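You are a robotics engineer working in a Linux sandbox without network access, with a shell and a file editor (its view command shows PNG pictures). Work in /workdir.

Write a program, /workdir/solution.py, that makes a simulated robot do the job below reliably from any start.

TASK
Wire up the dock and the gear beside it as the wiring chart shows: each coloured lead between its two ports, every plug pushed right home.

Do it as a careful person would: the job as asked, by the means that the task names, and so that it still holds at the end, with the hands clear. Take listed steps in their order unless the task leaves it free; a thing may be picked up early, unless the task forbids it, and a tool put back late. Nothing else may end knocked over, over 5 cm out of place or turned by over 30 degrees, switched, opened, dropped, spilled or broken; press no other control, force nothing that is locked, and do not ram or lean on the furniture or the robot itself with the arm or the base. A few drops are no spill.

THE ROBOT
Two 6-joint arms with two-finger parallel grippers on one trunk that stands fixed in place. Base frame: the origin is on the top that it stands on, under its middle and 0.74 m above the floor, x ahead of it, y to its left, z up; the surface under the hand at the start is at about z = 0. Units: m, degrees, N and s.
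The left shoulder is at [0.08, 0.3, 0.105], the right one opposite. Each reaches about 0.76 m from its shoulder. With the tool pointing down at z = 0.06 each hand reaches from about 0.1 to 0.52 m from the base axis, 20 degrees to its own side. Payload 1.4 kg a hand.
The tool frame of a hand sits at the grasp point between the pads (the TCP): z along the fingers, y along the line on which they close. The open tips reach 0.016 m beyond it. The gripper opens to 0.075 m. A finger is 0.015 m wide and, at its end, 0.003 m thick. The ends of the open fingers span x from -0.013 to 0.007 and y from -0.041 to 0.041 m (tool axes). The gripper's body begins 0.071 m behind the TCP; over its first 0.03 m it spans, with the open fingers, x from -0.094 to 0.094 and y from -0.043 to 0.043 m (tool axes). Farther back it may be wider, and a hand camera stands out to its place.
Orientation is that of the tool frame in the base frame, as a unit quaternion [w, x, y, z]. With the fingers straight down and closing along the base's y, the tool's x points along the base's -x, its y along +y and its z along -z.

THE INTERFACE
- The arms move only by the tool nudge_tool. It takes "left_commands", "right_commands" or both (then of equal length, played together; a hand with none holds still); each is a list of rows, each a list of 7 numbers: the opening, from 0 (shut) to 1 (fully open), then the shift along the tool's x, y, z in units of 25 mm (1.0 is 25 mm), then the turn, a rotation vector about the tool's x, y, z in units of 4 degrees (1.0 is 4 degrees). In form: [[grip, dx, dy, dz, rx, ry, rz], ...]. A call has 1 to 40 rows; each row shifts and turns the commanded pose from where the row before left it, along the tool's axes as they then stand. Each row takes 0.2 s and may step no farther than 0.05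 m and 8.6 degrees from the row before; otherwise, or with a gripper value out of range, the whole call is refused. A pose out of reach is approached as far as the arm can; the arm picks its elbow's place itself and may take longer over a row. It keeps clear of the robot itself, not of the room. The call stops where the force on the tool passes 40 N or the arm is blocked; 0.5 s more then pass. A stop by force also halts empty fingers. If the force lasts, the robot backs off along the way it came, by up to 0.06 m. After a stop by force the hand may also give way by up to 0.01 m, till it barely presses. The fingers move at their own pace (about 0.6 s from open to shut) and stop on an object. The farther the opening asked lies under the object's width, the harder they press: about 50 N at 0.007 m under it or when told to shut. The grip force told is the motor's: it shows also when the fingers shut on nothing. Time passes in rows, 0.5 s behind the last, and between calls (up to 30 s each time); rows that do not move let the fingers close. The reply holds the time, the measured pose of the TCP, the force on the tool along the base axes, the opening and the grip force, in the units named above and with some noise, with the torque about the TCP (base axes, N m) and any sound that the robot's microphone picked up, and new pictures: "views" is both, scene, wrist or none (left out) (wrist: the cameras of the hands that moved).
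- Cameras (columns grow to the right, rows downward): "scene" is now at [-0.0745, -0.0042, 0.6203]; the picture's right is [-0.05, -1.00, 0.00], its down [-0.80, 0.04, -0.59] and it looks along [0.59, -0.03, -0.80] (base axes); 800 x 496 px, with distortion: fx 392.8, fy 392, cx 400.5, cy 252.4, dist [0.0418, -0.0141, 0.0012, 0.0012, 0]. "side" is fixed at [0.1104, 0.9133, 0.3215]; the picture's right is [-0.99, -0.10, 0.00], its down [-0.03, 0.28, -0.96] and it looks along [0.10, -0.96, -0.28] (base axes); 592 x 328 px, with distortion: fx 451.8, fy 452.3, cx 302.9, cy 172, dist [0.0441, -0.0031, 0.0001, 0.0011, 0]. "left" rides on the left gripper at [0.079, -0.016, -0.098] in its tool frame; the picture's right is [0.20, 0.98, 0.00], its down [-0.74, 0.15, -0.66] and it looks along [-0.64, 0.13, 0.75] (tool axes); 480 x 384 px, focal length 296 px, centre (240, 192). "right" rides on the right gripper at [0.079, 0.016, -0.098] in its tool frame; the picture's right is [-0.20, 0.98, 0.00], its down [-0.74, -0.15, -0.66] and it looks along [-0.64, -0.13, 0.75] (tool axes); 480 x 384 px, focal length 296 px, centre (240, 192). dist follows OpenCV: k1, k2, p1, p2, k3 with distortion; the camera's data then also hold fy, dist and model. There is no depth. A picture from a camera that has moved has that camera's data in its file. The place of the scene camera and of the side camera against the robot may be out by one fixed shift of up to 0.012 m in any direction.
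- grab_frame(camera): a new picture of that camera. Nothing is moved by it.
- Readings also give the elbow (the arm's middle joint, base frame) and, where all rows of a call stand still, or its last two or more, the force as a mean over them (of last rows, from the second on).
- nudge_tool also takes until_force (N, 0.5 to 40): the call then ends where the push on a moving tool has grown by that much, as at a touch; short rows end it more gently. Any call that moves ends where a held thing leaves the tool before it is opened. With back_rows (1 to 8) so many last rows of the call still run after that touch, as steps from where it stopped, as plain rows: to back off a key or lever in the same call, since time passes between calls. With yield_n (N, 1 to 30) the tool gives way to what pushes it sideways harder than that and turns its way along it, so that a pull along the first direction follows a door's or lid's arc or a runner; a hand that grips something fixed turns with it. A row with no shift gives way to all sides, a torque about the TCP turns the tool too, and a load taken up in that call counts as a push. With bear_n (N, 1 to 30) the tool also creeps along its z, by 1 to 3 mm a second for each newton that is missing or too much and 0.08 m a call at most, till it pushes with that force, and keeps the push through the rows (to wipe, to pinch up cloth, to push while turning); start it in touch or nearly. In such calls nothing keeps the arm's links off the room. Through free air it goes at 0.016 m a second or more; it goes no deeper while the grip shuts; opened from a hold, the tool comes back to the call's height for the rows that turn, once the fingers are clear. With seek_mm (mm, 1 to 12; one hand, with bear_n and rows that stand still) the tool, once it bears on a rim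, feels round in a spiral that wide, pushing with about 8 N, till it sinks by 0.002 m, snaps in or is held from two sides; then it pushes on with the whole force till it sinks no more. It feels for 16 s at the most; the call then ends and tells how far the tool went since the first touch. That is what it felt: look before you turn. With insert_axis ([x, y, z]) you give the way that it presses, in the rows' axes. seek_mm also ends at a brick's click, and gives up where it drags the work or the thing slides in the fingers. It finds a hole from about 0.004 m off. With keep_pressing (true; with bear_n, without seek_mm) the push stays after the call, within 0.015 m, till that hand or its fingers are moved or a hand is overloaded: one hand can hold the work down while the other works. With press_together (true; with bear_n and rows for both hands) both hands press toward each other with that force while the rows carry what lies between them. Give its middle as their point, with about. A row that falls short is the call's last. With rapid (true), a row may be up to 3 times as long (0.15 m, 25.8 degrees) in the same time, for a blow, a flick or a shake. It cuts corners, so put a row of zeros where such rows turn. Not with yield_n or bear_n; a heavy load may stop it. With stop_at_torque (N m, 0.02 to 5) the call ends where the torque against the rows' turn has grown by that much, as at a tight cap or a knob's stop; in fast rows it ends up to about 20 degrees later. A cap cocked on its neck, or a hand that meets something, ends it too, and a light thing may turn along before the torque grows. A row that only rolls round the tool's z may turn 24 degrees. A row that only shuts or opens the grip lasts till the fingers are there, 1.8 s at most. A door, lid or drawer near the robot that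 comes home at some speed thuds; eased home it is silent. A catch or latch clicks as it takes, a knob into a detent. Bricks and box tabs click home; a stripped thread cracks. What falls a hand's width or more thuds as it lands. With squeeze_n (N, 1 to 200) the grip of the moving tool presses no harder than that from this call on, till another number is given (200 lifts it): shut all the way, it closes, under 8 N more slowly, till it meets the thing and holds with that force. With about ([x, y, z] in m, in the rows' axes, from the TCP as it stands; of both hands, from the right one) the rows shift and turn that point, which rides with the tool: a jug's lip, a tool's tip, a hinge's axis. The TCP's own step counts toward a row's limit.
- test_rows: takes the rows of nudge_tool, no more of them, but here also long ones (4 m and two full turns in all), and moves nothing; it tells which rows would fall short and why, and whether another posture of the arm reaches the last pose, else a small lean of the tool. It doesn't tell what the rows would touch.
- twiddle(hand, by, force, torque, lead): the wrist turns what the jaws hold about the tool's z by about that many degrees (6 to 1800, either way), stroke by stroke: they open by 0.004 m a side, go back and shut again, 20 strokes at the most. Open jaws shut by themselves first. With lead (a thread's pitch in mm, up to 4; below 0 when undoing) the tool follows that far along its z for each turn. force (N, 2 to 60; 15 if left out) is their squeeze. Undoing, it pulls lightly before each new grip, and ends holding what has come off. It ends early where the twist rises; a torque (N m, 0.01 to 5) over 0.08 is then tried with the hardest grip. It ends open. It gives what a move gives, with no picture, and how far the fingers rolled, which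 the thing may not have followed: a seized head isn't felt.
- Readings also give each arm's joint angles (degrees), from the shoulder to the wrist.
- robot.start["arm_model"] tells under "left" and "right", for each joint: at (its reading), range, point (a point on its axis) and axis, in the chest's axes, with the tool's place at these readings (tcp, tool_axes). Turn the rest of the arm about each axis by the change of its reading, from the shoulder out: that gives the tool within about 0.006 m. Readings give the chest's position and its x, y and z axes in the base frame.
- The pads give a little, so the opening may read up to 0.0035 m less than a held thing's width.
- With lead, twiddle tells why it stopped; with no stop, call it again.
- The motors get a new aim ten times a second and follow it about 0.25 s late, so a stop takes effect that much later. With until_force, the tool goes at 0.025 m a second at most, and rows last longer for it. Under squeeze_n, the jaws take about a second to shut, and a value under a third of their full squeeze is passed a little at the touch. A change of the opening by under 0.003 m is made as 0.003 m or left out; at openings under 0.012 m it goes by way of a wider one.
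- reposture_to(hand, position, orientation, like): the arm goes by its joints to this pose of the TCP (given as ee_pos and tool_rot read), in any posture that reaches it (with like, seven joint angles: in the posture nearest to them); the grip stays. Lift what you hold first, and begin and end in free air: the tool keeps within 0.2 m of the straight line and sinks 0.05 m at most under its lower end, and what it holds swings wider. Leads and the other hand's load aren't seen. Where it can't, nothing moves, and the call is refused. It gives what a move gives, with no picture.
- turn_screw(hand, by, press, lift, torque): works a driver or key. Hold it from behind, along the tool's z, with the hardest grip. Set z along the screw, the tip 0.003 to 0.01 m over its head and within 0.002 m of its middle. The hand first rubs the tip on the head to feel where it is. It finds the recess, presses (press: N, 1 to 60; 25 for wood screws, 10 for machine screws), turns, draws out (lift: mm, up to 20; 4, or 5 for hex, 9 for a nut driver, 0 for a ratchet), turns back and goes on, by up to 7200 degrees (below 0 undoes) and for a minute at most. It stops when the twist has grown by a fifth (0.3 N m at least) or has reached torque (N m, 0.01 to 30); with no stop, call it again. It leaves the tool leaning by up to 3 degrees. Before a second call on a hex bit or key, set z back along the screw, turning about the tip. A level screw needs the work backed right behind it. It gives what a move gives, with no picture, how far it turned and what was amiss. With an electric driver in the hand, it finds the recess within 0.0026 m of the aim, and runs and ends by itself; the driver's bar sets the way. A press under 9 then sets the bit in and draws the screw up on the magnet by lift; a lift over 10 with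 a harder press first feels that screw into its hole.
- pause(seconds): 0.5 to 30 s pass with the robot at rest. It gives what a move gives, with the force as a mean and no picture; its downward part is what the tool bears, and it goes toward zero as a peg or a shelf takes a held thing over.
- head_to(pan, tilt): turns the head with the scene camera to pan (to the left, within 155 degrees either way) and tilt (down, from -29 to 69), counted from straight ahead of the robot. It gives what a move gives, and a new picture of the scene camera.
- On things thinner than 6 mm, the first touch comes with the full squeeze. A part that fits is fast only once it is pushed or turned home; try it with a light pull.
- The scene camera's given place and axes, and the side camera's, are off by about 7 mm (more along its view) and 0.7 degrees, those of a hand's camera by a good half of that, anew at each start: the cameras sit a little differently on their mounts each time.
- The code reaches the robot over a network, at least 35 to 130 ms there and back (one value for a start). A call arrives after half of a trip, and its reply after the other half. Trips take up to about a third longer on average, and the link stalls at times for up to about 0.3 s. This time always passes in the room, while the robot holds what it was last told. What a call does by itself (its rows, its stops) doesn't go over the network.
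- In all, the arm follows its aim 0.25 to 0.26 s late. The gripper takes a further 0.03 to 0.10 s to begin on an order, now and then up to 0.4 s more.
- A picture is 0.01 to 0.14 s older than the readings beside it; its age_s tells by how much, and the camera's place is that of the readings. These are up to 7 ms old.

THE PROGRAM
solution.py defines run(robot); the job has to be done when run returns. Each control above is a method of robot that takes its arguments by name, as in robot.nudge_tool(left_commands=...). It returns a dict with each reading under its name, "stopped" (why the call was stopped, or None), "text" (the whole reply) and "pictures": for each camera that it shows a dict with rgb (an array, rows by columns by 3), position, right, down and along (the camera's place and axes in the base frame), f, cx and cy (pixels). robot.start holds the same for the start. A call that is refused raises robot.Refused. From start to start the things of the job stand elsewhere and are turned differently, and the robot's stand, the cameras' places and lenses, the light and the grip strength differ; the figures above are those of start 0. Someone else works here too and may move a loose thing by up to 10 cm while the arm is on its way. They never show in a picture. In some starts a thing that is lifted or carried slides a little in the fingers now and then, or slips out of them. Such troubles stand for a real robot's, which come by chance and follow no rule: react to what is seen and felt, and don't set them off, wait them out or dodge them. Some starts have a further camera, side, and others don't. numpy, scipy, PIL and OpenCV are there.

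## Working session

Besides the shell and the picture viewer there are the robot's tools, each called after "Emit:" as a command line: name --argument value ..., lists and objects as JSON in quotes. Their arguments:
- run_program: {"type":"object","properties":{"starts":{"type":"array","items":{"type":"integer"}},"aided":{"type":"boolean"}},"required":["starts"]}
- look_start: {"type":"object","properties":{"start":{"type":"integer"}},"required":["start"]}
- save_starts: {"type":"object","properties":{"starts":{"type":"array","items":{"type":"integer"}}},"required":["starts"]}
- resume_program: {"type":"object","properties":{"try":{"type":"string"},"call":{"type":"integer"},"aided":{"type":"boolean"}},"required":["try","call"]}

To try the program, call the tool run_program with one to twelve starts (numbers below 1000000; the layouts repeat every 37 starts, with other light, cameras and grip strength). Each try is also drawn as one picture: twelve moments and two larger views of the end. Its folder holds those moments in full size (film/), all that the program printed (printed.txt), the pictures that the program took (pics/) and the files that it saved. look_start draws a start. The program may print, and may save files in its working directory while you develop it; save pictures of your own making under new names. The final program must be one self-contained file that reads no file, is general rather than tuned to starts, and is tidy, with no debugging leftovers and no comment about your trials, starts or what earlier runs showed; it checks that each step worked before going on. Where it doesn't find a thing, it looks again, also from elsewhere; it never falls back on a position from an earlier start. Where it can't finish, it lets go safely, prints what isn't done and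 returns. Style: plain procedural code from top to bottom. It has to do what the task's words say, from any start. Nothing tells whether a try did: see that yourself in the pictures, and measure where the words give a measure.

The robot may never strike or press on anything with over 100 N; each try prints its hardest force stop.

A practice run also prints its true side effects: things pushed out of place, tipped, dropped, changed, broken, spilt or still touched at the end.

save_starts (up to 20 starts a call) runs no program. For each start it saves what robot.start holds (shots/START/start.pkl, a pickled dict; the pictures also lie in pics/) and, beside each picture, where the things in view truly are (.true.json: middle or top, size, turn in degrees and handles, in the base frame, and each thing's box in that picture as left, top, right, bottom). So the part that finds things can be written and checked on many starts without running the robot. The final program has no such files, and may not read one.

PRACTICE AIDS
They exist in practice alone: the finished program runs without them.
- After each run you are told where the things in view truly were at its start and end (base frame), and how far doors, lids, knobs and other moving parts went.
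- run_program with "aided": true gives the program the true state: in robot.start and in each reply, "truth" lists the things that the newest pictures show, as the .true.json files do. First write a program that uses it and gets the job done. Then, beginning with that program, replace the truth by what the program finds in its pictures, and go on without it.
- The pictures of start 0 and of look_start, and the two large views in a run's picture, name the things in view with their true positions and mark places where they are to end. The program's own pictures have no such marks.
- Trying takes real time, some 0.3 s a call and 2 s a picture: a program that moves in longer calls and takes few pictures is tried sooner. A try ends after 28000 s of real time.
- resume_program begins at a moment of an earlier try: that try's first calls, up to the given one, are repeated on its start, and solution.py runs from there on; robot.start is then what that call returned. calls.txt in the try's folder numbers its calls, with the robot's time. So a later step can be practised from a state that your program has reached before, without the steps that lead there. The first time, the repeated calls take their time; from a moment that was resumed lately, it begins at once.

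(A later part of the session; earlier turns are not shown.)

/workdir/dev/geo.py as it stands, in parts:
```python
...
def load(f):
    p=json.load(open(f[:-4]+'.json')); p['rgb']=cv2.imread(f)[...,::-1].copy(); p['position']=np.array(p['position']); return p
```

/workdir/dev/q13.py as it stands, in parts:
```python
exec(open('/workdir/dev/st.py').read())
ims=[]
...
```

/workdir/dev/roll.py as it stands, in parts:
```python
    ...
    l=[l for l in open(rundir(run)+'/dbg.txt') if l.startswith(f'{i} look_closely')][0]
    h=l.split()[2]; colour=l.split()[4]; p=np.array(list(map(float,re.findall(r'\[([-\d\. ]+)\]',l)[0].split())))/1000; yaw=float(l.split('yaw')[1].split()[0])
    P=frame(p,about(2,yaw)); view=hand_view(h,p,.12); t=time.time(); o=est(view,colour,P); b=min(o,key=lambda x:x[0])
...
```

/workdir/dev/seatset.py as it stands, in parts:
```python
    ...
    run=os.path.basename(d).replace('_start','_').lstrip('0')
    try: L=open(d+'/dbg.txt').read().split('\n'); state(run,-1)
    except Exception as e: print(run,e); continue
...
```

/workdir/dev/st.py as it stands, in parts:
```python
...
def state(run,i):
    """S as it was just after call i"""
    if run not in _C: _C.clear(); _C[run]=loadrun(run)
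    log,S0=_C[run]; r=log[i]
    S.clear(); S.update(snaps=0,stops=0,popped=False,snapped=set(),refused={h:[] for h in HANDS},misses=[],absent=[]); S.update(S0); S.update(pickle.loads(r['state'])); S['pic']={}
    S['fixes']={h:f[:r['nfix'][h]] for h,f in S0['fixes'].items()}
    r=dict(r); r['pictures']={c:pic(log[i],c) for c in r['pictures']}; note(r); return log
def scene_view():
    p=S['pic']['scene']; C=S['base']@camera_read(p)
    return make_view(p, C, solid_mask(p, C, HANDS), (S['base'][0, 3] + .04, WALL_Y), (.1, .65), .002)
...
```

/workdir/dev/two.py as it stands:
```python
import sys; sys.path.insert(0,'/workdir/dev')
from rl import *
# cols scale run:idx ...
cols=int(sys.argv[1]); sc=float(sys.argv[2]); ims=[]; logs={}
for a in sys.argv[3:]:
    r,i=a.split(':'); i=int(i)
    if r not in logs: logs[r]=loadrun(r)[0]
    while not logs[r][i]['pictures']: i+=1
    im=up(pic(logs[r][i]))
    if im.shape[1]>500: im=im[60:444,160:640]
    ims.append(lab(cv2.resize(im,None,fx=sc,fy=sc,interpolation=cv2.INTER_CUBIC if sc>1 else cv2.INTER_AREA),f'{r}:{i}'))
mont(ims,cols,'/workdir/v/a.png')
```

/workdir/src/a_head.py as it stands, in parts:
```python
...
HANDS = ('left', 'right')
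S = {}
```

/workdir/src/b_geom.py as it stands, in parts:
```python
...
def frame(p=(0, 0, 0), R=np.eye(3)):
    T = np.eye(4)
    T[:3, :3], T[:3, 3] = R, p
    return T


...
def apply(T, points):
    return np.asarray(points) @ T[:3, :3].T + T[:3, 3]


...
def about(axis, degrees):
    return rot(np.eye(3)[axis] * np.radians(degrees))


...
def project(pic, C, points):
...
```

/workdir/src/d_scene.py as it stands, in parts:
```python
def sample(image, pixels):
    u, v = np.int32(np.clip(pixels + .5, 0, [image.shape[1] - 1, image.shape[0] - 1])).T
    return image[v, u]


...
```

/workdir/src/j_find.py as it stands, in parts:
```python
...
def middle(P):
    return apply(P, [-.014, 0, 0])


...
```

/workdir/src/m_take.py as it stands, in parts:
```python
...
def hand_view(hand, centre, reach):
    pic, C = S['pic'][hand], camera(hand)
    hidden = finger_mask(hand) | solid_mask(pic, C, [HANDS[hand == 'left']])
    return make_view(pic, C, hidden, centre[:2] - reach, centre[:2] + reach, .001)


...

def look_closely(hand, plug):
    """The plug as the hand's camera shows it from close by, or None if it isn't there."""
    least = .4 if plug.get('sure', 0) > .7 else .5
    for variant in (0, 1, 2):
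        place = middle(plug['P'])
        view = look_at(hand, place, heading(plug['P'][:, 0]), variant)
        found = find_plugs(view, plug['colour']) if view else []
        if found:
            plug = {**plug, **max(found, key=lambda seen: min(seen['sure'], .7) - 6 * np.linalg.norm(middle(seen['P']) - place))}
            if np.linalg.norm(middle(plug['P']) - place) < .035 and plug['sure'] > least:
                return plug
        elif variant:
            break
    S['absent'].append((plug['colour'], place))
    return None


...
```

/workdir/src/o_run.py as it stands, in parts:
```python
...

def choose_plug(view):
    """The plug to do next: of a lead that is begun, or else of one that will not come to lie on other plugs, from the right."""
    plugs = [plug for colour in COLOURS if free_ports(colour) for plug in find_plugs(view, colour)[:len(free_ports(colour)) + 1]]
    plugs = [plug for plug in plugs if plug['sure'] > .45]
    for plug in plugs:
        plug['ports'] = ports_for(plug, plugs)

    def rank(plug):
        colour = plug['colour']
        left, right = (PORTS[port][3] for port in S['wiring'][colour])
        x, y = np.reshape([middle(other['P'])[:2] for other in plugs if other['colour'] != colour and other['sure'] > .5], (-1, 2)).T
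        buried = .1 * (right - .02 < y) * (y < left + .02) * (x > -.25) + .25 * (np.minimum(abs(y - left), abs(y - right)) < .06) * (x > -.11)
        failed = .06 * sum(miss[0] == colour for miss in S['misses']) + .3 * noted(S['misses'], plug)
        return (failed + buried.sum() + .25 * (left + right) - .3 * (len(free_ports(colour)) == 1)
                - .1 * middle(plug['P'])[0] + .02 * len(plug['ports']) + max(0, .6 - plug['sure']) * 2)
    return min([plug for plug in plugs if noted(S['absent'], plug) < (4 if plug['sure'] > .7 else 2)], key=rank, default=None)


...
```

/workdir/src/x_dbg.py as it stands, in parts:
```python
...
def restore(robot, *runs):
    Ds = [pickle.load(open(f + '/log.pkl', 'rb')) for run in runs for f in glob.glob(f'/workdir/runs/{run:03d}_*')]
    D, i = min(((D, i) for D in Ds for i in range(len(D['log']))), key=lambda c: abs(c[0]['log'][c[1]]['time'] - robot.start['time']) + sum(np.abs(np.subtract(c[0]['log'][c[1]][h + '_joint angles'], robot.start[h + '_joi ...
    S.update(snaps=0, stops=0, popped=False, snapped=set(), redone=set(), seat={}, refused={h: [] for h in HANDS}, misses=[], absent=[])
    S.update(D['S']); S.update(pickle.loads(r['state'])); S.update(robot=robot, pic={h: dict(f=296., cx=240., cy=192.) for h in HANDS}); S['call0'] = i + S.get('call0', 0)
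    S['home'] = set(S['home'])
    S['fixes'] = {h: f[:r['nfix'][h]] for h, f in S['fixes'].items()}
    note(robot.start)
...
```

```bash
cd /workdir && cat > dev/yset.py <<'E'
exec(open('/workdir/dev/st.py').read())
import re
out=[]
for d in sorted(glob.glob('/workdir/runs/04[3-9]_start*')):
    if not os.path.exists(d+'/log.pkl') or not os.path.exists(d+'/dbg.txt'): continue
    run=d.split('/')[-1].replace('_start','_').lstrip('0'); n=0; ns=0
    for l in open(d+'/dbg.txt'):
        w=l.split()
        if len(w)>4 and (w[1]=='look_closely' and w[4]=='yellow' and n<2 or w[1]=='choose_plug' and w[3]=='yellow' and ns<1):
            i=int(w[0]); v=list(map(float,re.findall(r'\[([-\d\. ]+)\]',l)[0].split())); yaw=float(l.split('yaw')[1].split()[0]); sure=float(l.split('sure')[1].split()[0])
            try: log=state(run,i)
            except Exception as e: print(run,e); break
            if not log[i]['pictures']: continue
            P=frame(np.array(v)/1000,about(2,yaw)); h=list(log[i]['pictures'])[0]
            view=scene_view() if h=='scene' else hand_view(h,middle(P),.12); view['pic'].pop('maps',None)
            out.append(dict(tag=f'{run}:{i}',view=view,P=P,sure=sure,scene=h=='scene')); n+=h!='scene'; ns+=h=='scene'
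for run,i in (('49_64',599),('49_64',600),('49_64',719),('49_64',730),('49_64',591)):
    log=state(run,i); h=list(log[i]['pictures'])[0]; P=frame([-.244,.038,.007],about(2,120))
    out.append(dict(tag=f'{run}:{i}',view=scene_view() if h=='scene' else hand_view(h,middle(P),.12),P=P,sure=0,scene=h=='scene'))
pickle.dump((out,S['wiring']),open('/workdir/dev/yset.pkl','wb')); print(len(out))
E
time python dev/yset.py; cat > dev/y1.py <<'E'
exec(open('/workdir/dev/st.py').read())
D,S['wiring']=pickle.load(open('/workdir/dev/yset.pkl','rb')); rows=[]
for e in D:
    v=e['view']; p=v['pic']; P=e['P']; rgb=p['rgb']
    top=project(p,v['C'],apply(P,[(x,y,.007) for x in np.arange(-.022,-.005,.002) for y in (-.004,0,.004)]))
    ring=project(p,v['C'],apply(middle(P)[None]*0+0 if 0 else P,[(-.014+.035*np.cos(a),.035*np.sin(a),-.007) for a in np.arange(0,6.28,.1)]))
    g=lambda q:np.array([sample(rgb[...,k].copy(),q) for k in range(3)]).T.astype(float)
    t=np.median(g(top),0); w=g(ring); w=w[w.sum(1)>0]; w=np.median(w,0)
    tint=lambda c:(min(c[:2])-c[2])/(c.max()+12)
    rows.append((tint(t)-tint(w),e['tag'],e['scene'],t,w,round(tint(t),2),round(tint(w),2),e['sure']))
rows.sort(key=lambda r:r[0])
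for r in rows[:28]+rows[28::12]: print('%.2f'%r[0],*r[1:])
E
python dev/y1.py
```

```text
111
-0.09 49_64:730 False [255. 255. 189.] [255. 245. 155.] 0.25 0.34 0
0.02 49_64:599 False [248. 243. 168.] [246. 223. 155.] 0.29 0.26 0
0.03 49_64:600 False [248. 243. 165.] [245. 214. 144.] 0.3 0.27 0
0.04 49_64:719 False [255. 254. 168.] [254. 222. 146.] 0.32 0.29 0
0.15 49_64:591 True [197. 164.  72.] [245. 193. 119.] 0.44 0.29 0
0.19 49_64:596 True [255. 251. 119.] [238. 184. 108.] 0.49 0.3 0.46
0.19 48_36:265 False [244. 226.  90.] [194. 163.  93.] 0.53 0.34 0.55
0.21 48_37:369 False [255. 255. 120.] [252. 200. 122.] 0.51 0.3 0.82
0.21 46_1:231 False [243. 224. 112.] [186. 163. 118.] 0.44 0.23 0.67
0.23 48_1:274 False [226. 207. 101.] [177. 154. 113.] 0.45 0.22 0.73
0.23 48_32:196 False [194. 162.  53.] [158. 128.  77.] 0.53 0.3 0.92
0.23 48_36:297 False [250. 238. 115.] [243. 187. 126.] 0.47 0.24 0.67
0.24 48_31:272 False [255. 234.  91.] [233. 185. 112.] 0.54 0.3 0.98
0.24 48_37:328 False [255. 248. 107.] [237. 182. 110.] 0.53 0.29 0.9
0.25 48_31:240 False [223. 196.  62.] [195. 152.  86.] 0.57 0.32 1.05
0.25 49_71:282 False [237. 210.  72.] [200. 152.  88.] 0.55 0.3 0.99
0.26 49_44:308 False [214. 182.  58.] [169. 137.  85.] 0.55 0.29 0.97
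0.27 48_32:252 False [191. 160.  48.] [152. 124.  77.] 0.55 0.29 0.94
0.27 48_33:375 False [236. 209.  66.] [180. 145.  86.] 0.58 0.31 1.05
0.27 49_46:219 False [242. 207.  65.] [194. 157.  98.] 0.56 0.29 0.96
0.28 48_42:289 False [255. 233.  70.] [207. 170.  98.] 0.61 0.33 1.04
0.29 48_29:284 True [212. 167.  37.] [161. 121.  70.] 0.58 0.29 0.85
0.29 48_63:210 False [245. 201.  54.] [208. 164. 101.] 0.57 0.29 1.07
0.29 46_14:463 False [218. 183.  54.] [174. 140.  89.] 0.56 0.27 1.07
0.29 49_48:259 False [255. 237.  83.] [237. 201. 129.] 0.58 0.29 1.03
0.29 46_14:472 False [238. 201.  60.] [191. 154.  98.] 0.56 0.28 1.0
0.29 49_43:299 False [222. 192.  58.] [187. 152.  96.] 0.57 0.28 1.04
0.30 48_36:264 True [255. 238.  71.] [213. 168.  94.] 0.63 0.33 0.85
0.30 49_48:225 False [233. 213.  70.] [201. 169. 108.] 0.58 0.29 0.98
0.31 48_42:256 False [238. 195.  36.] [168. 124.  66.] 0.64 0.32 0.96
0.32 48_29:300 False [184. 149.  30.] [146. 114.  69.] 0.61 0.28 1.11
0.34 46_19:287 False [251. 206.  38.] [196. 152.  90.] 0.64 0.3 1.08
0.36 48_33:365 False [252. 216.  43.] [202. 166. 102.] 0.66 0.3 1.05
0.37 48_72:404 True [193. 162.  27.] [145. 115.  69.] 0.66 0.29 0.83
0.39 48_42:255 True [206. 168.  14.] [144. 106.  56.] 0.71 0.32 0.69
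real	0m5.400s
user	0m8.447s
sys	0m0.706s
```

```bash
cd /workdir && rm -f v/a.png; W=220 ./lg 49_55 166 178;W=220 ./lg 49_55 330 336; W=220 ./lg 49_55 859 896; python dev/two.py 4 .9 49_55:165 49_55:167 49_55:174 49_55:331 49_55:858 49_55:860 49_55:876 49_55:894; python - <<'E'
exec(open('/workdir/dev/st.py').read())
state('49_55',860); print({h:S['arm'][h]['points'][0] for h in HANDS}, S['base'])
E
```

```text
166 choose_plug -> black [-335.6 -166.8 6.5] yaw 97.0 sure 0.82 [6]
167 look_closely right -> black [-336.9 -170.8 6.5] yaw 98.5 sure 1.05 clutter 0
171 take right 0.0214 -> 0.0000 off [-4.1 -1.7 5.9] F [3 1 8]
171 carry right 0.0214 -> False
171 take_in_two_grips right 0.0214 -> None [-228.8 -218.7 6.5] yaw 72.0 off [-92.9 58.6 8.1]
174 look_closely right -> black [-350.8 -175.6 6.5] yaw 107.5 sure 0.88 clutter 0
174 drag_cord right 0 -> None
174 pass_on right 0 -> None
174 drag_cord right 0 -> None
330 choose_plug -> black [-349.7 -170.6 6.5] yaw 104.3 sure 0.72 [6]
331 look_closely right -> black [-350 -175.9 6.5] yaw 107.5 sure 0.95 clutter 0
331 pass_on right 1 -> None
332 >> right hand out of reach, approached as far as the arm can: row 3 (row 3: the arm would meet the robot's body; short by 0.002 m and 3.0 degrees)
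332 take right 0.0155 -> None off [18.1 53.9 48] F [-0 1 2]
334 drag_cord right 0 -> [-350 -175.9 6.5] yaw 107.5
335 look_closely right -> black [-349.9 -176 6.5] yaw 107.3 sure 1.02 clutter 0
335 pass_on right 2 -> None
335 drag_cord right 0 -> None
859 choose_plug -> black [-349.6 -169.8 6.5] yaw 104.6 sure 0.74 [6]
860 look_closely right -> black [-350 -176.3 6.5] yaw 107.2 sure 0.92 clutter 0
860 pass_on right 2 -> None
861 >> right hand out of reach, approached as far as the arm can: row 4 (row 4: the arm would meet the robot's body; short by 0.004 m and 8.0 degrees)
861 take right 0.0154 -> None off [15.6 53.5 48.5] F [-1 -1 0]
863 drag_cord right 0 -> [-350 -176.3 6.5] yaw 107.2
864 look_closely right -> black [-350 -176 6.5] yaw 107.5 sure 1.05 clutter 0
864 pass_on right 3 -> None
865 >> right hand out of reach, approached as far as the arm can: row 3 (row 3: the arm would meet the robot's body; short by 0.004 m and 6.0 degrees)
865 take right 0.0153 -> None off [17.5 59.7 47.8] F [0 0 1]
867 drag_cord right 0 -> [-350 -176 6.5] yaw 107.5
868 look_closely right -> black [-350.3 -175.8 6.5] yaw 107.5 sure 1.04 clutter 0
868 pass_on right 4 -> None
868 drag_cord right 0 -> None
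873 choose_plug -> black [-348.8 -171.2 6.5] yaw 104.8 sure 0.90 [6]
877 look_closely left -> None None
882 choose_plug -> black [-226.5 545.6 6.5] yaw 167.5 sure 0.56 [6]
886 look_closely left -> None None
891 choose_plug -> black [-348.9 -170.9 6.5] yaw 104.3 sure 0.87 [6]
895 look_closely left -> None None
{'left': array([-0.4169,  0.387 ,  0.0634]), 'right': array([-0.412 , -0.213 ,  0.0629])} [[ 0.9999  0.012   0.     -0.4671]
 [-0.012   0.9999  0.      0.0796]
 [ 0.      0.      1.      0.    ]
 [ 0.      0.      0.      1.    ]]
```

View /workdir/v/a.png

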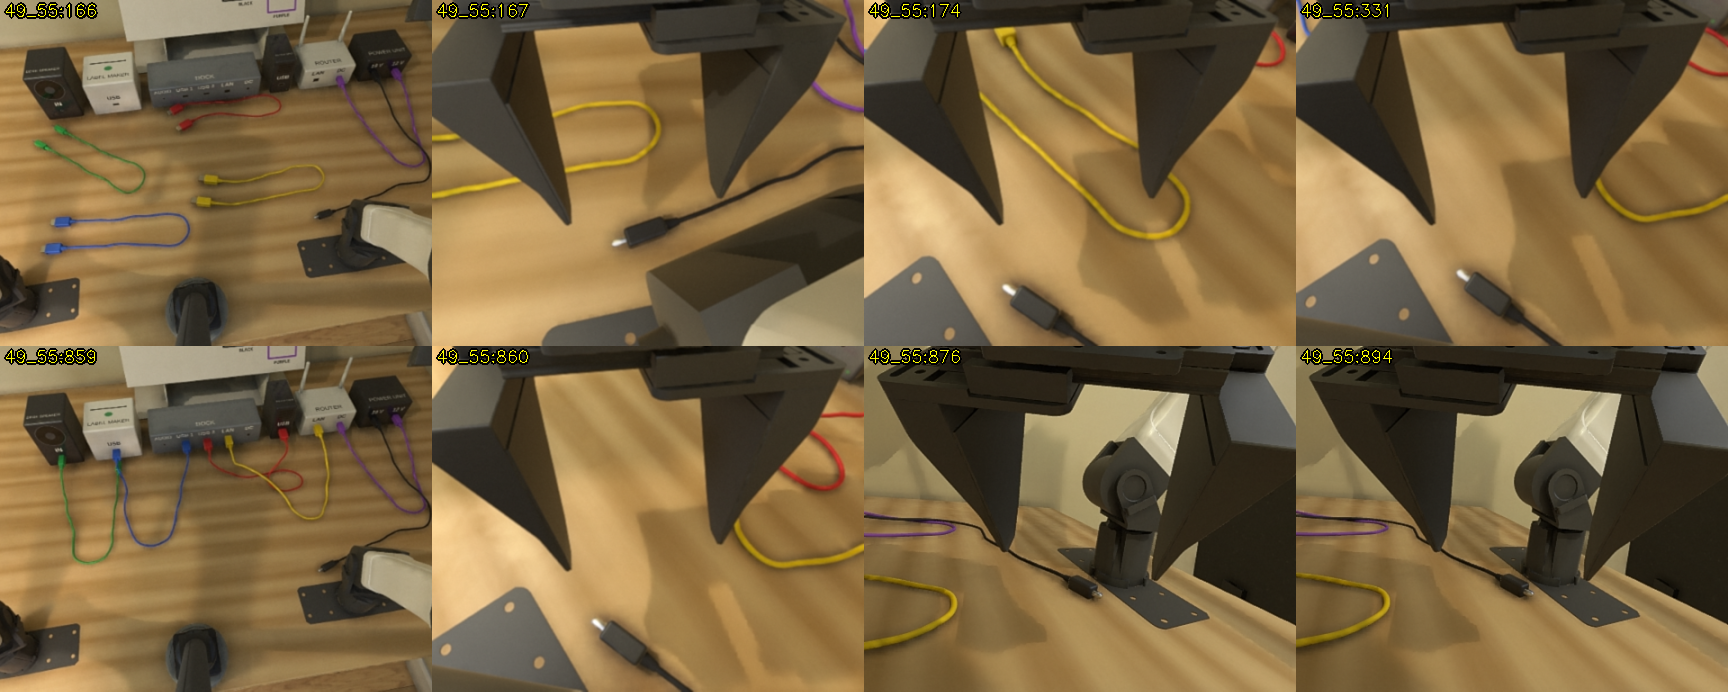

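```bash
cd /workdir && cat > dev/tk.py <<'E'
import glob,re,sys,numpy as np
rows=[]
for f in sorted(glob.glob('/workdir/runs/%s_start*/dbg.txt'%sys.argv[1])):
    last=None
    for l in open(f):
        w=l.split()
        if w[1]=='look_closely' and w[4]!='None': last=l
        if w[1]=='take' and w[5]!='None' and float(w[3])>.018:
            v=[list(map(float,x.split())) for x in re.findall(r'\[([-\d\. ]+)\]',l)]
            col=last.split()[4]; size=dict(green=.012,blue=.018,red=.018,yellow=.016,black=.013,purple=.013)[col]
            ok=-.0023<float(w[5])-size<.0006
            rows.append((ok,f.split('/')[-2],w[0],w[2],col,w[3],w[5],v[0],v[1],re.findall(r'\[([-\d\. ]+)\]',last)[0],last.split('sure')[1].split(' t ')[0]))
o=np.array([r[7] for r in rows]); ok=np.array([r[0] for r in rows])
print(len(rows),ok.mean(),'off pct',np.percentile(abs(o[ok]),[50,90,99],axis=0).round(1).tolist())
for r in rows:
    if not r[0] and '_start32' not in r[1] and '_start63' not in r[1]: print(*r[1:])
E
python dev/tk.py '04[89]' | cut -c1-170; ./an 49_44 | cut -c1-400;  ./an 49_40 | cut -c1-300;  ./an 49_58 | cut -c1-300; ./an 49_49 | cut -c1-300
```

```text
403 0.8957816377171216 off pct [[0.5, 0.5, 0.4], [1.3, 1.3, 1.2], [2.4, 2.7, 3.6]]
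048_start1 630 left green 0.0230 0.0000 [-1.0, -2.4, 3.7] [1.0, 2.0, 16.0] -219.3  279.7    6.   0.78 clutter 79
048_start45 158 right purple 0.0254 0.0000 [-1.1, 0.7, 5.6] [-9.0, -0.0, 13.0]   -5.7 -199.8    6.5  0.96 clutter 0
048_start45 173 right purple 0.0254 0.0000 [1.7, -1.8, 6.6] [-5.0, -2.0, 10.0]   -7.  -201.7    6.5  1.01 clutter 0
048_start72 333 left red 0.0290 0.0195 [-0.0, 1.0, 0.4] [-1.0, -1.0, 4.0] -138.9 -144.4    6.   0.83 clutter 24
049_start40 869 right yellow 0.0270 0.0198 [0.3, 0.3, 1.0] [0.0, -0.0, 2.0]  -26.7 -247.     7.   0.71 clutter 2
049_start55 171 right black 0.0214 0.0000 [-4.1, -1.7, 5.9] [3.0, 1.0, 8.0] -336.9 -170.8    6.5  1.05 clutter 0
049_start58 666 right black 0.0240 0.0167 [-1.4, -0.5, 1.5] [2.0, -3.0, 8.0] -113.8 -425.6    6.5  0.82 clutter 39
049_start64 316 left blue 0.0290 0.0192 [0.4, -0.1, -0.5] [-4.0, 1.0, 2.0] -181.3  249.8    6.   0.97 clutter 0
049_start64 345 left blue 0.0290 0.0191 [0.9, 1.2, 0.8] [-2.0, -1.0, 3.0] -87.2 235.8   6.   1.04 clutter 0
049_start64 537 right red 0.0290 0.0111 [0.2, 0.2, 0.0] [1.0, -1.0, 4.0] -110.1  -93.7    6.   0.64 clutter 0x78
049_start64 544 right red 0.0290 0.0112 [-0.5, -0.1, 0.3] [-1.0, -1.0, 1.0] -107.6  -93.5    6.   0.61 clutter 0x93x97
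049_start64 554 right red 0.0290 0.0201 [0.9, 0.7, -0.2] [-4.0, -5.0, 4.0] -164.   13.    6.  0.52 clutter 0
049_start71 472 left green 0.0230 0.0000 [-1.8, 3.4, 6.1] [1.0, -1.0, 11.0] -39.6 130.4   6.   0.78 clutter 124
049_start71 489 left green 0.0230 0.0000 [-0.4, 0.8, 5.7] [4.0, 0.0, 15.0] -121.    92.3    6.   0.66 clutter 95
== 049_start44 plain 9
65 purple(-34,-221,102) Lr66 t120 R120 NOSNAP101[0,-1,-0] NOSNAP116[6,1,-4] anewT inr11T@128p2
206 black(-346,-164,120) Lr207 PASS- t018 DRAG(-243,-291,128) Lr218(-258,-246,91) t120 R055 Lr232(-260,-217,80) t120 R118 inr6T@264p1
307 yellow(-238,-66,107) Lr308c32 t150 R150 NOSNAP354[1,-3,0] inr5F@424p13 Lr436(-145,-45,38)c9 t150 inr5T@462p1
532 green(-44,246,92) Ll533 t110 R110 inl2F@622p13 Ll636-
677 green(-153,181,91) Lr678 t110 PASS(-246,212,0) Lr688(-233,243,67) PASS- t015 DRAG(-258,182,66) Lr697(-276,192,92) t110 PASS(-100,263,-30) Lr707(-105,266,18) PASS- t025 DRAG(-167,246,18) Lr716(-158,278,48) PASS- t022 DRAG(-201,228,49) Lr725(-210,234,66) PASS- t013 DRAG(-236,174,66) Lr734(-247,186,90) t110 PASS(-100,263,-30)
== 049_start40 plain 9
272 yellow(-229,-59,80) Lr273c68x34 t019 DRAG(-227,-156,90) Lr283(-179,-82,57)c76x30 t019 DRAG(-221,-157,61) Lr293(-182,-85,58)c71x30 t148 F40302 R144 BLOCK325 NOSNAP327[1,-0,1] inr8F@329p1 Lr341(-116,-286,-47) t152 NOSNAP394[5,-0,4] anewF anewF inr8F@405p5 ?8=inf Lr416(-25,-253,-11) t152 NOSNAP443[
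460 green(-64,240,121) Ll463 t106 PASS(-157,107,30) Ll473(-164,112,54)c92 t106 R110 inl2T@505p1
610 yellow(-277,-36,80) Ll611 t148 PASS(-151,-61,-150) Ll621(-156,-43,155)c8 t152 PASS(-137,3,30) Ll631(-160,13,93) t148 PASS(-207,-83,-150) Ll641(-209,-71,-175)c4 t152 R148 inl5F@727p13 Ll739(-129,-69,-17)c0x67x71 DRAG- t152 R152 NOSNAP775[4,-0,4] anewF anewF inl5F@786p1 ?5=inf Ll800(-40,-95,-58)c2
864 yellow(-32,-243,3) Lr865c2 t198 Lr872 ROLL30.0 t148 inr8T@898p1
== 049_start58 plain 7
67 purple(-8,-239,104) Lr68 t120 R120 inr11T@134p8
259 black(-258,-216,72) Lr260 t120 R120 BLOCK290 inr6T@292p1
298 yellow(-215,18,103) Lr299c6x39 t021 DRAG(-188,-66,108) Lr309(-210,4,108)c37x30 t019 DRAG(-174,-69,117) Lr319(-198,6,102)c37x30 t148 R148 inr8T@351p1
457 green(-167,489,178) Ll458 t110 PASS(-157,337,30) Ll469(-210,409,110)c4 t108 R106 inl0T@502p1
549 None
554 None t021 DRAG(-281,-227,141)
569 FOLLOW black(-281,-227,141) Lr570(-281,-224,150) t120 PASS(-107,-361,30) Lr581(-171,-353,107) t122 PASS(-127,-380,-120) Lr592(-178,-380,165) t120 PASS(-183,-321,30) Lr603(-261,-295,108) t122 PASS(-203,-340,-120) Lr613(-230,-331,168)c17 t120 PASS(-77,-367,30) Lr624(-162,-377,122) t120 PASS(-97,-3
649 black(-194,-292,89) Lr652c0x62x66 t017 DRAG(-148,-352,138) Lr662(-113,-425,132)c39 t167 PASS(-145,-374,-120) Lr673(-188,-365,155) t122 PASS(-95,-363,30) Lr684(-190,-351,111) t120 PASS(-115,-382,-120) Lr695(-182,-353,143) t120 PASS(-215,-299,30) Lr705(-258,-285,85)c0x79 t120 PASS(-235,-318,-120) 
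728 black(-194,-273,101) Lr729 t120 PASS(-83,-367,30) Lr739(-90,-353,46)c81x99 t120 R120 inr10T@773p1 NOSNAP812[10,3,-0] anewF PRESS11
== 049_start49 plain 9
128 black(-275,-197,60) Lr129 t119 R119 BLOCK164 inr6T@167p2
416 green(-38,383,85) Ll417 t109 R109 NOSNAP474[-115,14,-27] F40475 inl0F@476p5 Ll488(-152,363,41)c3 t106 inl0T@513p1
519 None
524 None
530 FOLLOW black(-356,-123,136) Lr531(-357,-121,133) PASS- t023 DRAG(-264,-217,134) Lr541(-262,-216,142) t119 PASS(-179,-358,-120) Lr552-
557 None t010 t000 DRAG(-97,-280,169)
578 FOLLOW black(-97,-280,169) Lr581-
584 None Lr587(-250,-358,-143)
587 SEARCH black(-250,-358,-143) Lr588(-251,-359,-143) t119 inr10T@612p1
```

```bash
cd /workdir && ./an 49_44 530 3000 | fold -w 400 | head -20; W=200 ./lg 49_44 555 680 | cut -c1-170 | head -40
```

```text
== 049_start44 plain 4
532 green(-44,246,92) Ll533 t110 R110 inl2F@622p13 Ll636-
677 green(-153,181,91) Lr678 t110 PASS(-246,212,0) Lr688(-233,243,67) PASS- t015 DRAG(-258,182,66) Lr697(-276,192,92) t110 PASS(-100,263,-30) Lr707(-105,266,18) PASS- t025 DRAG(-167,246,18) Lr716(-158,278,48) PASS- t022 DRAG(-201,228,49) Lr725(-210,234,66) PASS- t013 DRAG(-236,174,66) Lr734(-247,186,90) t110 PASS(-100,263,-30)
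556 feel [-8.4 2.7 5.8] [0.3 2.9 13.6] [8.6 4.1 20.2] [-6 0.2 8.6] [-0.1 1.2 11.9] [0.3 1.4 11.7] [1.2 2.2 12.3] [-2.5 2.4 12.4] True
560 peck 0.0 0.3 [-4.8 1.2 1.5] [-2.4 1.2 -0.9] [-0.7 -0.1 -1.9] [0.6 1 -1] [-13 7 -4]
565 peck 0.0 -0.7 [-4.1 0.5 0.6] [-1 0.4 -1.6] [-0.8 0.6 -1.7] [0.6 1.4 -0.9] [-10 1 -1]
570 peck 0.0 1.3 [-3.6 -1 3.5] [-1.2 1.3 1.3] [-0.9 0.9 -1.7] [0.8 2 -0.2] [-13 5 -1]
575 peck 0.0 -1.7 [-4.6 1.8 -2] [-1.4 -0.8 -1.5] [-0.9 -0.2 -3.2] [0.7 0.8 -2.1] [-14 6 -3]
580 peck 0.0 2.3 [-2.6 -0.6 3.8] [-2.3 0.2 2.9] [-0.8 1.5 -0.6] [1 3.1 0.1] [-10 1 -1]
585 peck 1.1 0.3 [-3.7 0.9 1.4] [-1.5 0.7 0.8] [-0.9 1.6 -2.1] [0.4 2.4 -0.9] [-9 2 1]
590 peck -1.1 0.3 [-2.8 -2.5 1.8] [-1.7 -0.7 0.3] [-0.8 0.1 -2.1] [0.9 1.5 -1.2] [-7 -5 3]
595 peck 0.0 -2.7 [-5.6 2.8 -4.4] [-1 -1.8 -1.3] [-1 0.1 -5.3] [0.5 1.4 -4.1] [-7 -5 5]
600 peck 0.0 3.3 [-3.3 -1.3 4.3] [-1.3 0.8 4] [-1.1 1.3 0.5] [1 2.6 1.3] [-5 -5 3]
605 peck 1.1 -0.9 [-5.3 2.1 -1.4] [-1.1 0.9 0.1] [-0.9 0.6 -3.6] [0.8 1.7 -3.3] [-6 -4 4]
610 peck -1.1 -0.9 [-3.4 -2.8 1.3] [-1.2 -0.4 -2] [-0.9 -0.2 -3] [0.7 1.2 -1.8] [-8 -2 2]
615 peck 1.1 1.5 [-3.8 -0.1 1.8] [-1 1.7 3] [-1.1 1.1 -2.6] [0.7 2.5 -1.7] [-5 -6 2]
620 peck -1.1 1.5 [-3.3 -3.3 3.2] [-1.1 0.1 1.5] [-1.1 -0.2 -0.9] [0.7 1 0.1] [-5 -3 2]
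622 plug_in left green 2 -> False
626 put_away left green -> None
636 look_closely left -> None None
641 choose_plug -> green [-103.3 179.3 6] yaw 63.4 sure 0.85 [2]
644 look_closely right -> green [-100.9 186.6 6] yaw 64.1 sure 1.13 clutter 0
648 take right 0.0230 -> 0.0107 off [0.7 0.1 0.5] F [-1 -2 3]
651 rear_rise right green -> 0.0002 tilt 45.2 tcp in plug [-26.6 0 11.8]
657 feel [-8.5 -3.7 5.7] [3.4 -5.6 14.7] [4.7 -6.7 15.7] [5.7 -8 16.5] [1.9 -7.2 16.4] True
661 peck 0.0 0.3 [-5.8 -2.1 0.8] [-1 -0.1 0.3] [2.1 -0.2 -0.2] [4.8 -2 1.7] [-7 -2 -3]
669 push True [8.4 -2.4 2.5] [11.4 -3.9 2.7] [13.5 -4.5 2.9] [18.1 -5.3 3.7] [20.3 -7.3 3.9] [18.7 -5.8 2.4] [14.8 -2.1 1.1] [13.6 -0.9 0.8]
669 plug_in right green 2 -> True
674 look_at_port 2 -> 0.0000
677 choose_plug -> green [-153.4 181.6 6] yaw 91.9 sure 0.85 [0]
678 look_closely right -> green [-146.2 188 6] yaw 92.1 sure 1.11 clutter 0
```

```bash
cd /workdir && cat > dev/pk.py <<'E'
import glob,re,sys,numpy as np,collections
c=collections.defaultdict(list)
for f in sorted(glob.glob('/workdir/runs/%s_start*/dbg.txt'%sys.argv[1])):
    n=0; rr=None
    for l in open(f):
        w=l.split()
        if w[1]=='rear_rise': rr=w[5]; n=0; tilt=w[7]; feel=None
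        if w[1]=='feel': feel=[list(map(float,x.split())) for x in re.findall(r'\[([-\d\. ]+)\]',l)]
        if w[1]=='peck': n+=1; pk=(w[2],w[3])
        if w[1]=='plug_in' and n:
            c[w[2]+' '+w[3]].append(n if w[6]=='True' else 99)
            if n>4 or w[6]!='True': print(f.split('/')[-2],w[0],w[2],w[3],w[4],w[6],'n',n,pk,'rise',rr,'tilt',tilt,'feel',feel[-2])
for k,v in sorted(c.items()): v=np.array(v); print(k,len(v),'first',(v==1).mean().round(2),'<=3',(v<=3).mean().round(2),'fail',(v==99).sum())
E
python dev/pk.py '04[689]'
```

```text
046_start13 361 left yellow 8 True n 8 ('0.0', '-2.7') rise None tilt 30.5 feel [-6.8, 0.6, 8.7]
046_start13 530 left blue 1 False n 13 ('-1.1', '1.5') rise 0.0054 tilt 44.7 feel [6.2, 0.9, 19.4]
046_start14 624 right yellow 8 False n 13 ('-1.1', '1.5') rise 0.0041 tilt 45.1 feel [0.6, 2.5, 14.8]
046_start14 718 right yellow 5 False n 13 ('-1.1', '1.5') rise None tilt 45.5 feel [9.0, 1.7, 21.2]
046_start16 282 left green 2 False n 13 ('-1.1', '1.5') rise None tilt 46.3 feel [4.3, -1.5, 15.1]
046_start16 462 left yellow 8 False n 1 ('0.0', '0.3') rise 0.0039 tilt 45.8 feel [2.1, 8.8, 12.7]
046_start16 817 left blue 1 False n 13 ('-1.1', '1.5') rise None tilt 44.7 feel [-4.4, -1.3, 7.6]
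046_start18 572 left blue 1 True n 13 ('-1.1', '1.5') rise 0.0036 tilt 45.5 feel [-2.6, 0.3, 12.4]
046_start24 246 right black 6 False n 13 ('-1.1', '1.5') rise None tilt 29.1 feel [1.1, -0.0, 11.5]
046_start25 443 left blue 1 False n 13 ('-1.1', '1.5') rise None tilt 45.3 feel [-6.8, -0.9, 7.2]
046_start28 451 left red 7 True n 5 ('0.0', '2.3') rise 0.0014 tilt 45.2 feel [4.8, 2.5, 15.4]
046_start3 458 right yellow 5 False n 13 ('-1.1', '1.5') rise None tilt 30.8 feel [-5.7, -4.8, 7.2]
048_start1 327 right yellow 8 False n 2 ('0.0', '-0.7') rise None tilt 45.0 feel [2.7, 4.7, 14.8]
048_start1 538 left blue 3 False n 13 ('-1.1', '1.5') rise None tilt 45.7 feel [-4.5, 1.5, 9.1]
048_start29 542 left green 2 False n 13 ('-1.1', '1.5') rise None tilt 27.4 feel [5.5, 1.2, 15.2]
048_start29 681 left green 0 True n 8 ('0.0', '-2.7') rise -0.0047 tilt 48.3 feel [-1.7, -4.8, 11.6]
048_start37 244 left red 7 True n 6 ('1.1', '0.3') rise 0.0033 tilt 45.4 feel [2.3, 4.4, 12.1]
048_start37 628 right black 10 True n 5 ('0.0', '2.3') rise 0.0028 tilt 38.1 feel [4.6, -0.7, 15.1]
048_start63 307 right red 7 True n 7 ('-1.1', '0.3') rise 0.0025 tilt 45.8 feel [5.1, -0.4, 18.1]
048_start63 403 left blue 3 True n 6 ('1.1', '0.3') rise 0.0035 tilt 38.0 feel [4.4, 6.0, 17.8]
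048_start63 615 left blue 1 True n 9 ('0.0', '3.3') rise 0.0022 tilt 45.2 feel [1.5, 3.8, 16.1]
048_start63 1429 right black 10 True n 9 ('0.0', '3.3') rise 0.0044 tilt 38.4 feel [1.6, 3.3, 12.7]
048_start72 148 right black 10 False n 1 ('0.0', '0.3') rise -0.0001 tilt 45.2 feel [3.1, -1.0, 19.5]
048_start72 317 left red 7 False n 13 ('-1.1', '1.5') rise None tilt 45.7 feel [-8.4, 4.8, 4.5]
049_start40 329 right yellow 8 False n 1 ('0.0', '0.3') rise -0.0002 tilt 40.8 feel [2.6, 0.8, 14.0]
049_start40 405 right yellow 8 False n 5 ('0.0', '2.3') rise None tilt 45.2 feel [4.5, 0.1, 15.8]
049_start40 454 right yellow 8 False n 1 ('0.0', '0.3') rise None tilt 45.3 feel [3.8, -3.4, 15.7]
049_start40 727 left yellow 5 False n 13 ('-1.1', '1.5') rise None tilt 45.2 feel [-3.4, 2.7, 6.3]
049_start40 786 left yellow 5 False n 1 ('0.0', '0.3') rise None tilt 46.0 feel [13.2, 12.0, 20.1]
049_start44 424 right yellow 5 False n 13 ('-1.1', '1.5') rise 0.0028 tilt 45.4 feel [-1.7, -2.9, 11.1]
049_start44 622 left green 2 False n 13 ('-1.1', '1.5') rise None tilt 45.3 feel [1.2, 2.2, 12.3]
049_start48 170 right black 10 True n 5 ('0.0', '2.3') rise 0.0038 tilt 29.8 feel [12.2, 0.9, 16.2]
049_start49 476 left green 0 False n 5 ('0.0', '2.3') rise -0.0052 tilt 47.6 feel [8.5, -1.0, 22.7]
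049_start55 580 right yellow 5 False n 13 ('-1.1', '1.5') rise -0.0030 tilt 45.3 feel [-5.3, -0.9, 7.0]
049_start55 1090 right green 2 True n 5 ('0.0', '2.3') rise 0.0020 tilt 45.7 feel [5.5, -5.4, 16.8]
049_start56 126 right purple 11 False n 2 ('0.0', '-0.7') rise 0.0005 tilt 30.2 feel [4.6, 1.3, 12.9]
049_start56 282 right black 10 False n 1 ('0.0', '0.3') rise 0.0009 tilt 45.1 feel [4.2, -5.0, 11.1]
049_start58 134 right purple 11 True n 8 ('0.0', '-2.7') rise None tilt 30.2 feel [-5.6, 0.4, 10.6]
049_start71 203 right black 10 True n 5 ('0.0', '2.3') rise -0.0009 tilt 38.5 feel [9.5, -2.3, 18.2]
049_start71 396 right red 7 True n 11 ('-1.1', '-0.9') rise 0.0034 tilt 44.1 feel [7.2, 3.0, 19.1]
049_start71 578 left green 0 True n 9 ('0.0', '3.3') rise None tilt 46.9 feel [3.2, -1.1, 16.6]
049_start71 645 left blue 1 True n 6 ('1.1', '0.3') rise 0.0012 tilt 45.3 feel [1.9, 1.0, 14.6]
left black 1 first 1.0 <=3 1.0 fail 0
left blue 63 first 0.78 <=3 0.87 fail 4
left green 72 first 0.85 <=3 0.92 fail 4
left red 25 first 0.72 <=3 0.88 fail 1
left yellow 18 first 0.78 <=3 0.78 fail 3
right black 72 first 0.81 <=3 0.9 fail 3
right blue 15 first 0.87 <=3 1.0 fail 0
right green 5 first 0.8 <=3 0.8 fail 0
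right purple 73 first 0.96 <=3 0.97 fail 1
right red 50 first 0.9 <=3 0.96 fail 0
right yellow 66 first 0.8 <=3 0.85 fail 9
```

```bash
cd /workdir && rm -f v/a.png; python dev/two.py 4 .9 49_44:548 49_44:631 49_44:635 49_44:636 49_40:358 49_40:424 49_40:650 49_40:747 48_1:460 48_72:240 48_29:455 49_58:80; W=200 ./lg 49_44 622 637; grep -a "rear_rise" runs/049_start40/dbg.txt runs/048_start1/dbg.txt runs/048_start72/dbg.txt runs/048_start29/dbg.txt runs/049_start58/dbg.txt runs/049_start44/dbg.txt | grep None | cut -c1-80
```

```text
622 plug_in left green 2 -> False
626 put_away left green -> None
636 look_closely left -> None None
runs/049_start40/dbg.txt:348 rear_rise right yellow -> None tilt 45.2 tcp in plu
runs/049_start40/dbg.txt:423 rear_rise right yellow -> None tilt 45.3 tcp in plu
runs/049_start40/dbg.txt:655 rear_rise left yellow -> None tilt 45.2 tcp in plug
runs/049_start40/dbg.txt:753 rear_rise left yellow -> None tilt 46.0 tcp in plug
runs/049_start40/dbg.txt:807 rear_rise left yellow -> None tilt 47.1 tcp in plug
runs/048_start1/dbg.txt:281 rear_rise right yellow -> None tilt 45.0 tcp in plug
runs/048_start1/dbg.txt:466 rear_rise left blue -> None tilt 45.7 tcp in plug [-
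runs/048_start72/dbg.txt:241 rear_rise left red -> None tilt 45.7 tcp in plug [-
runs/048_start29/dbg.txt:460 rear_rise left green -> None tilt 27.4 tcp in plug 
runs/049_start58/dbg.txt:82 rear_rise right purple -> None tilt 30.2 tcp in plug
runs/049_start44/dbg.txt:80 rear_rise right purple -> None tilt 45.1 tcp in plug
runs/049_start44/dbg.txt:547 rear_rise left green -> None tilt 45.3 tcp in plug 
```

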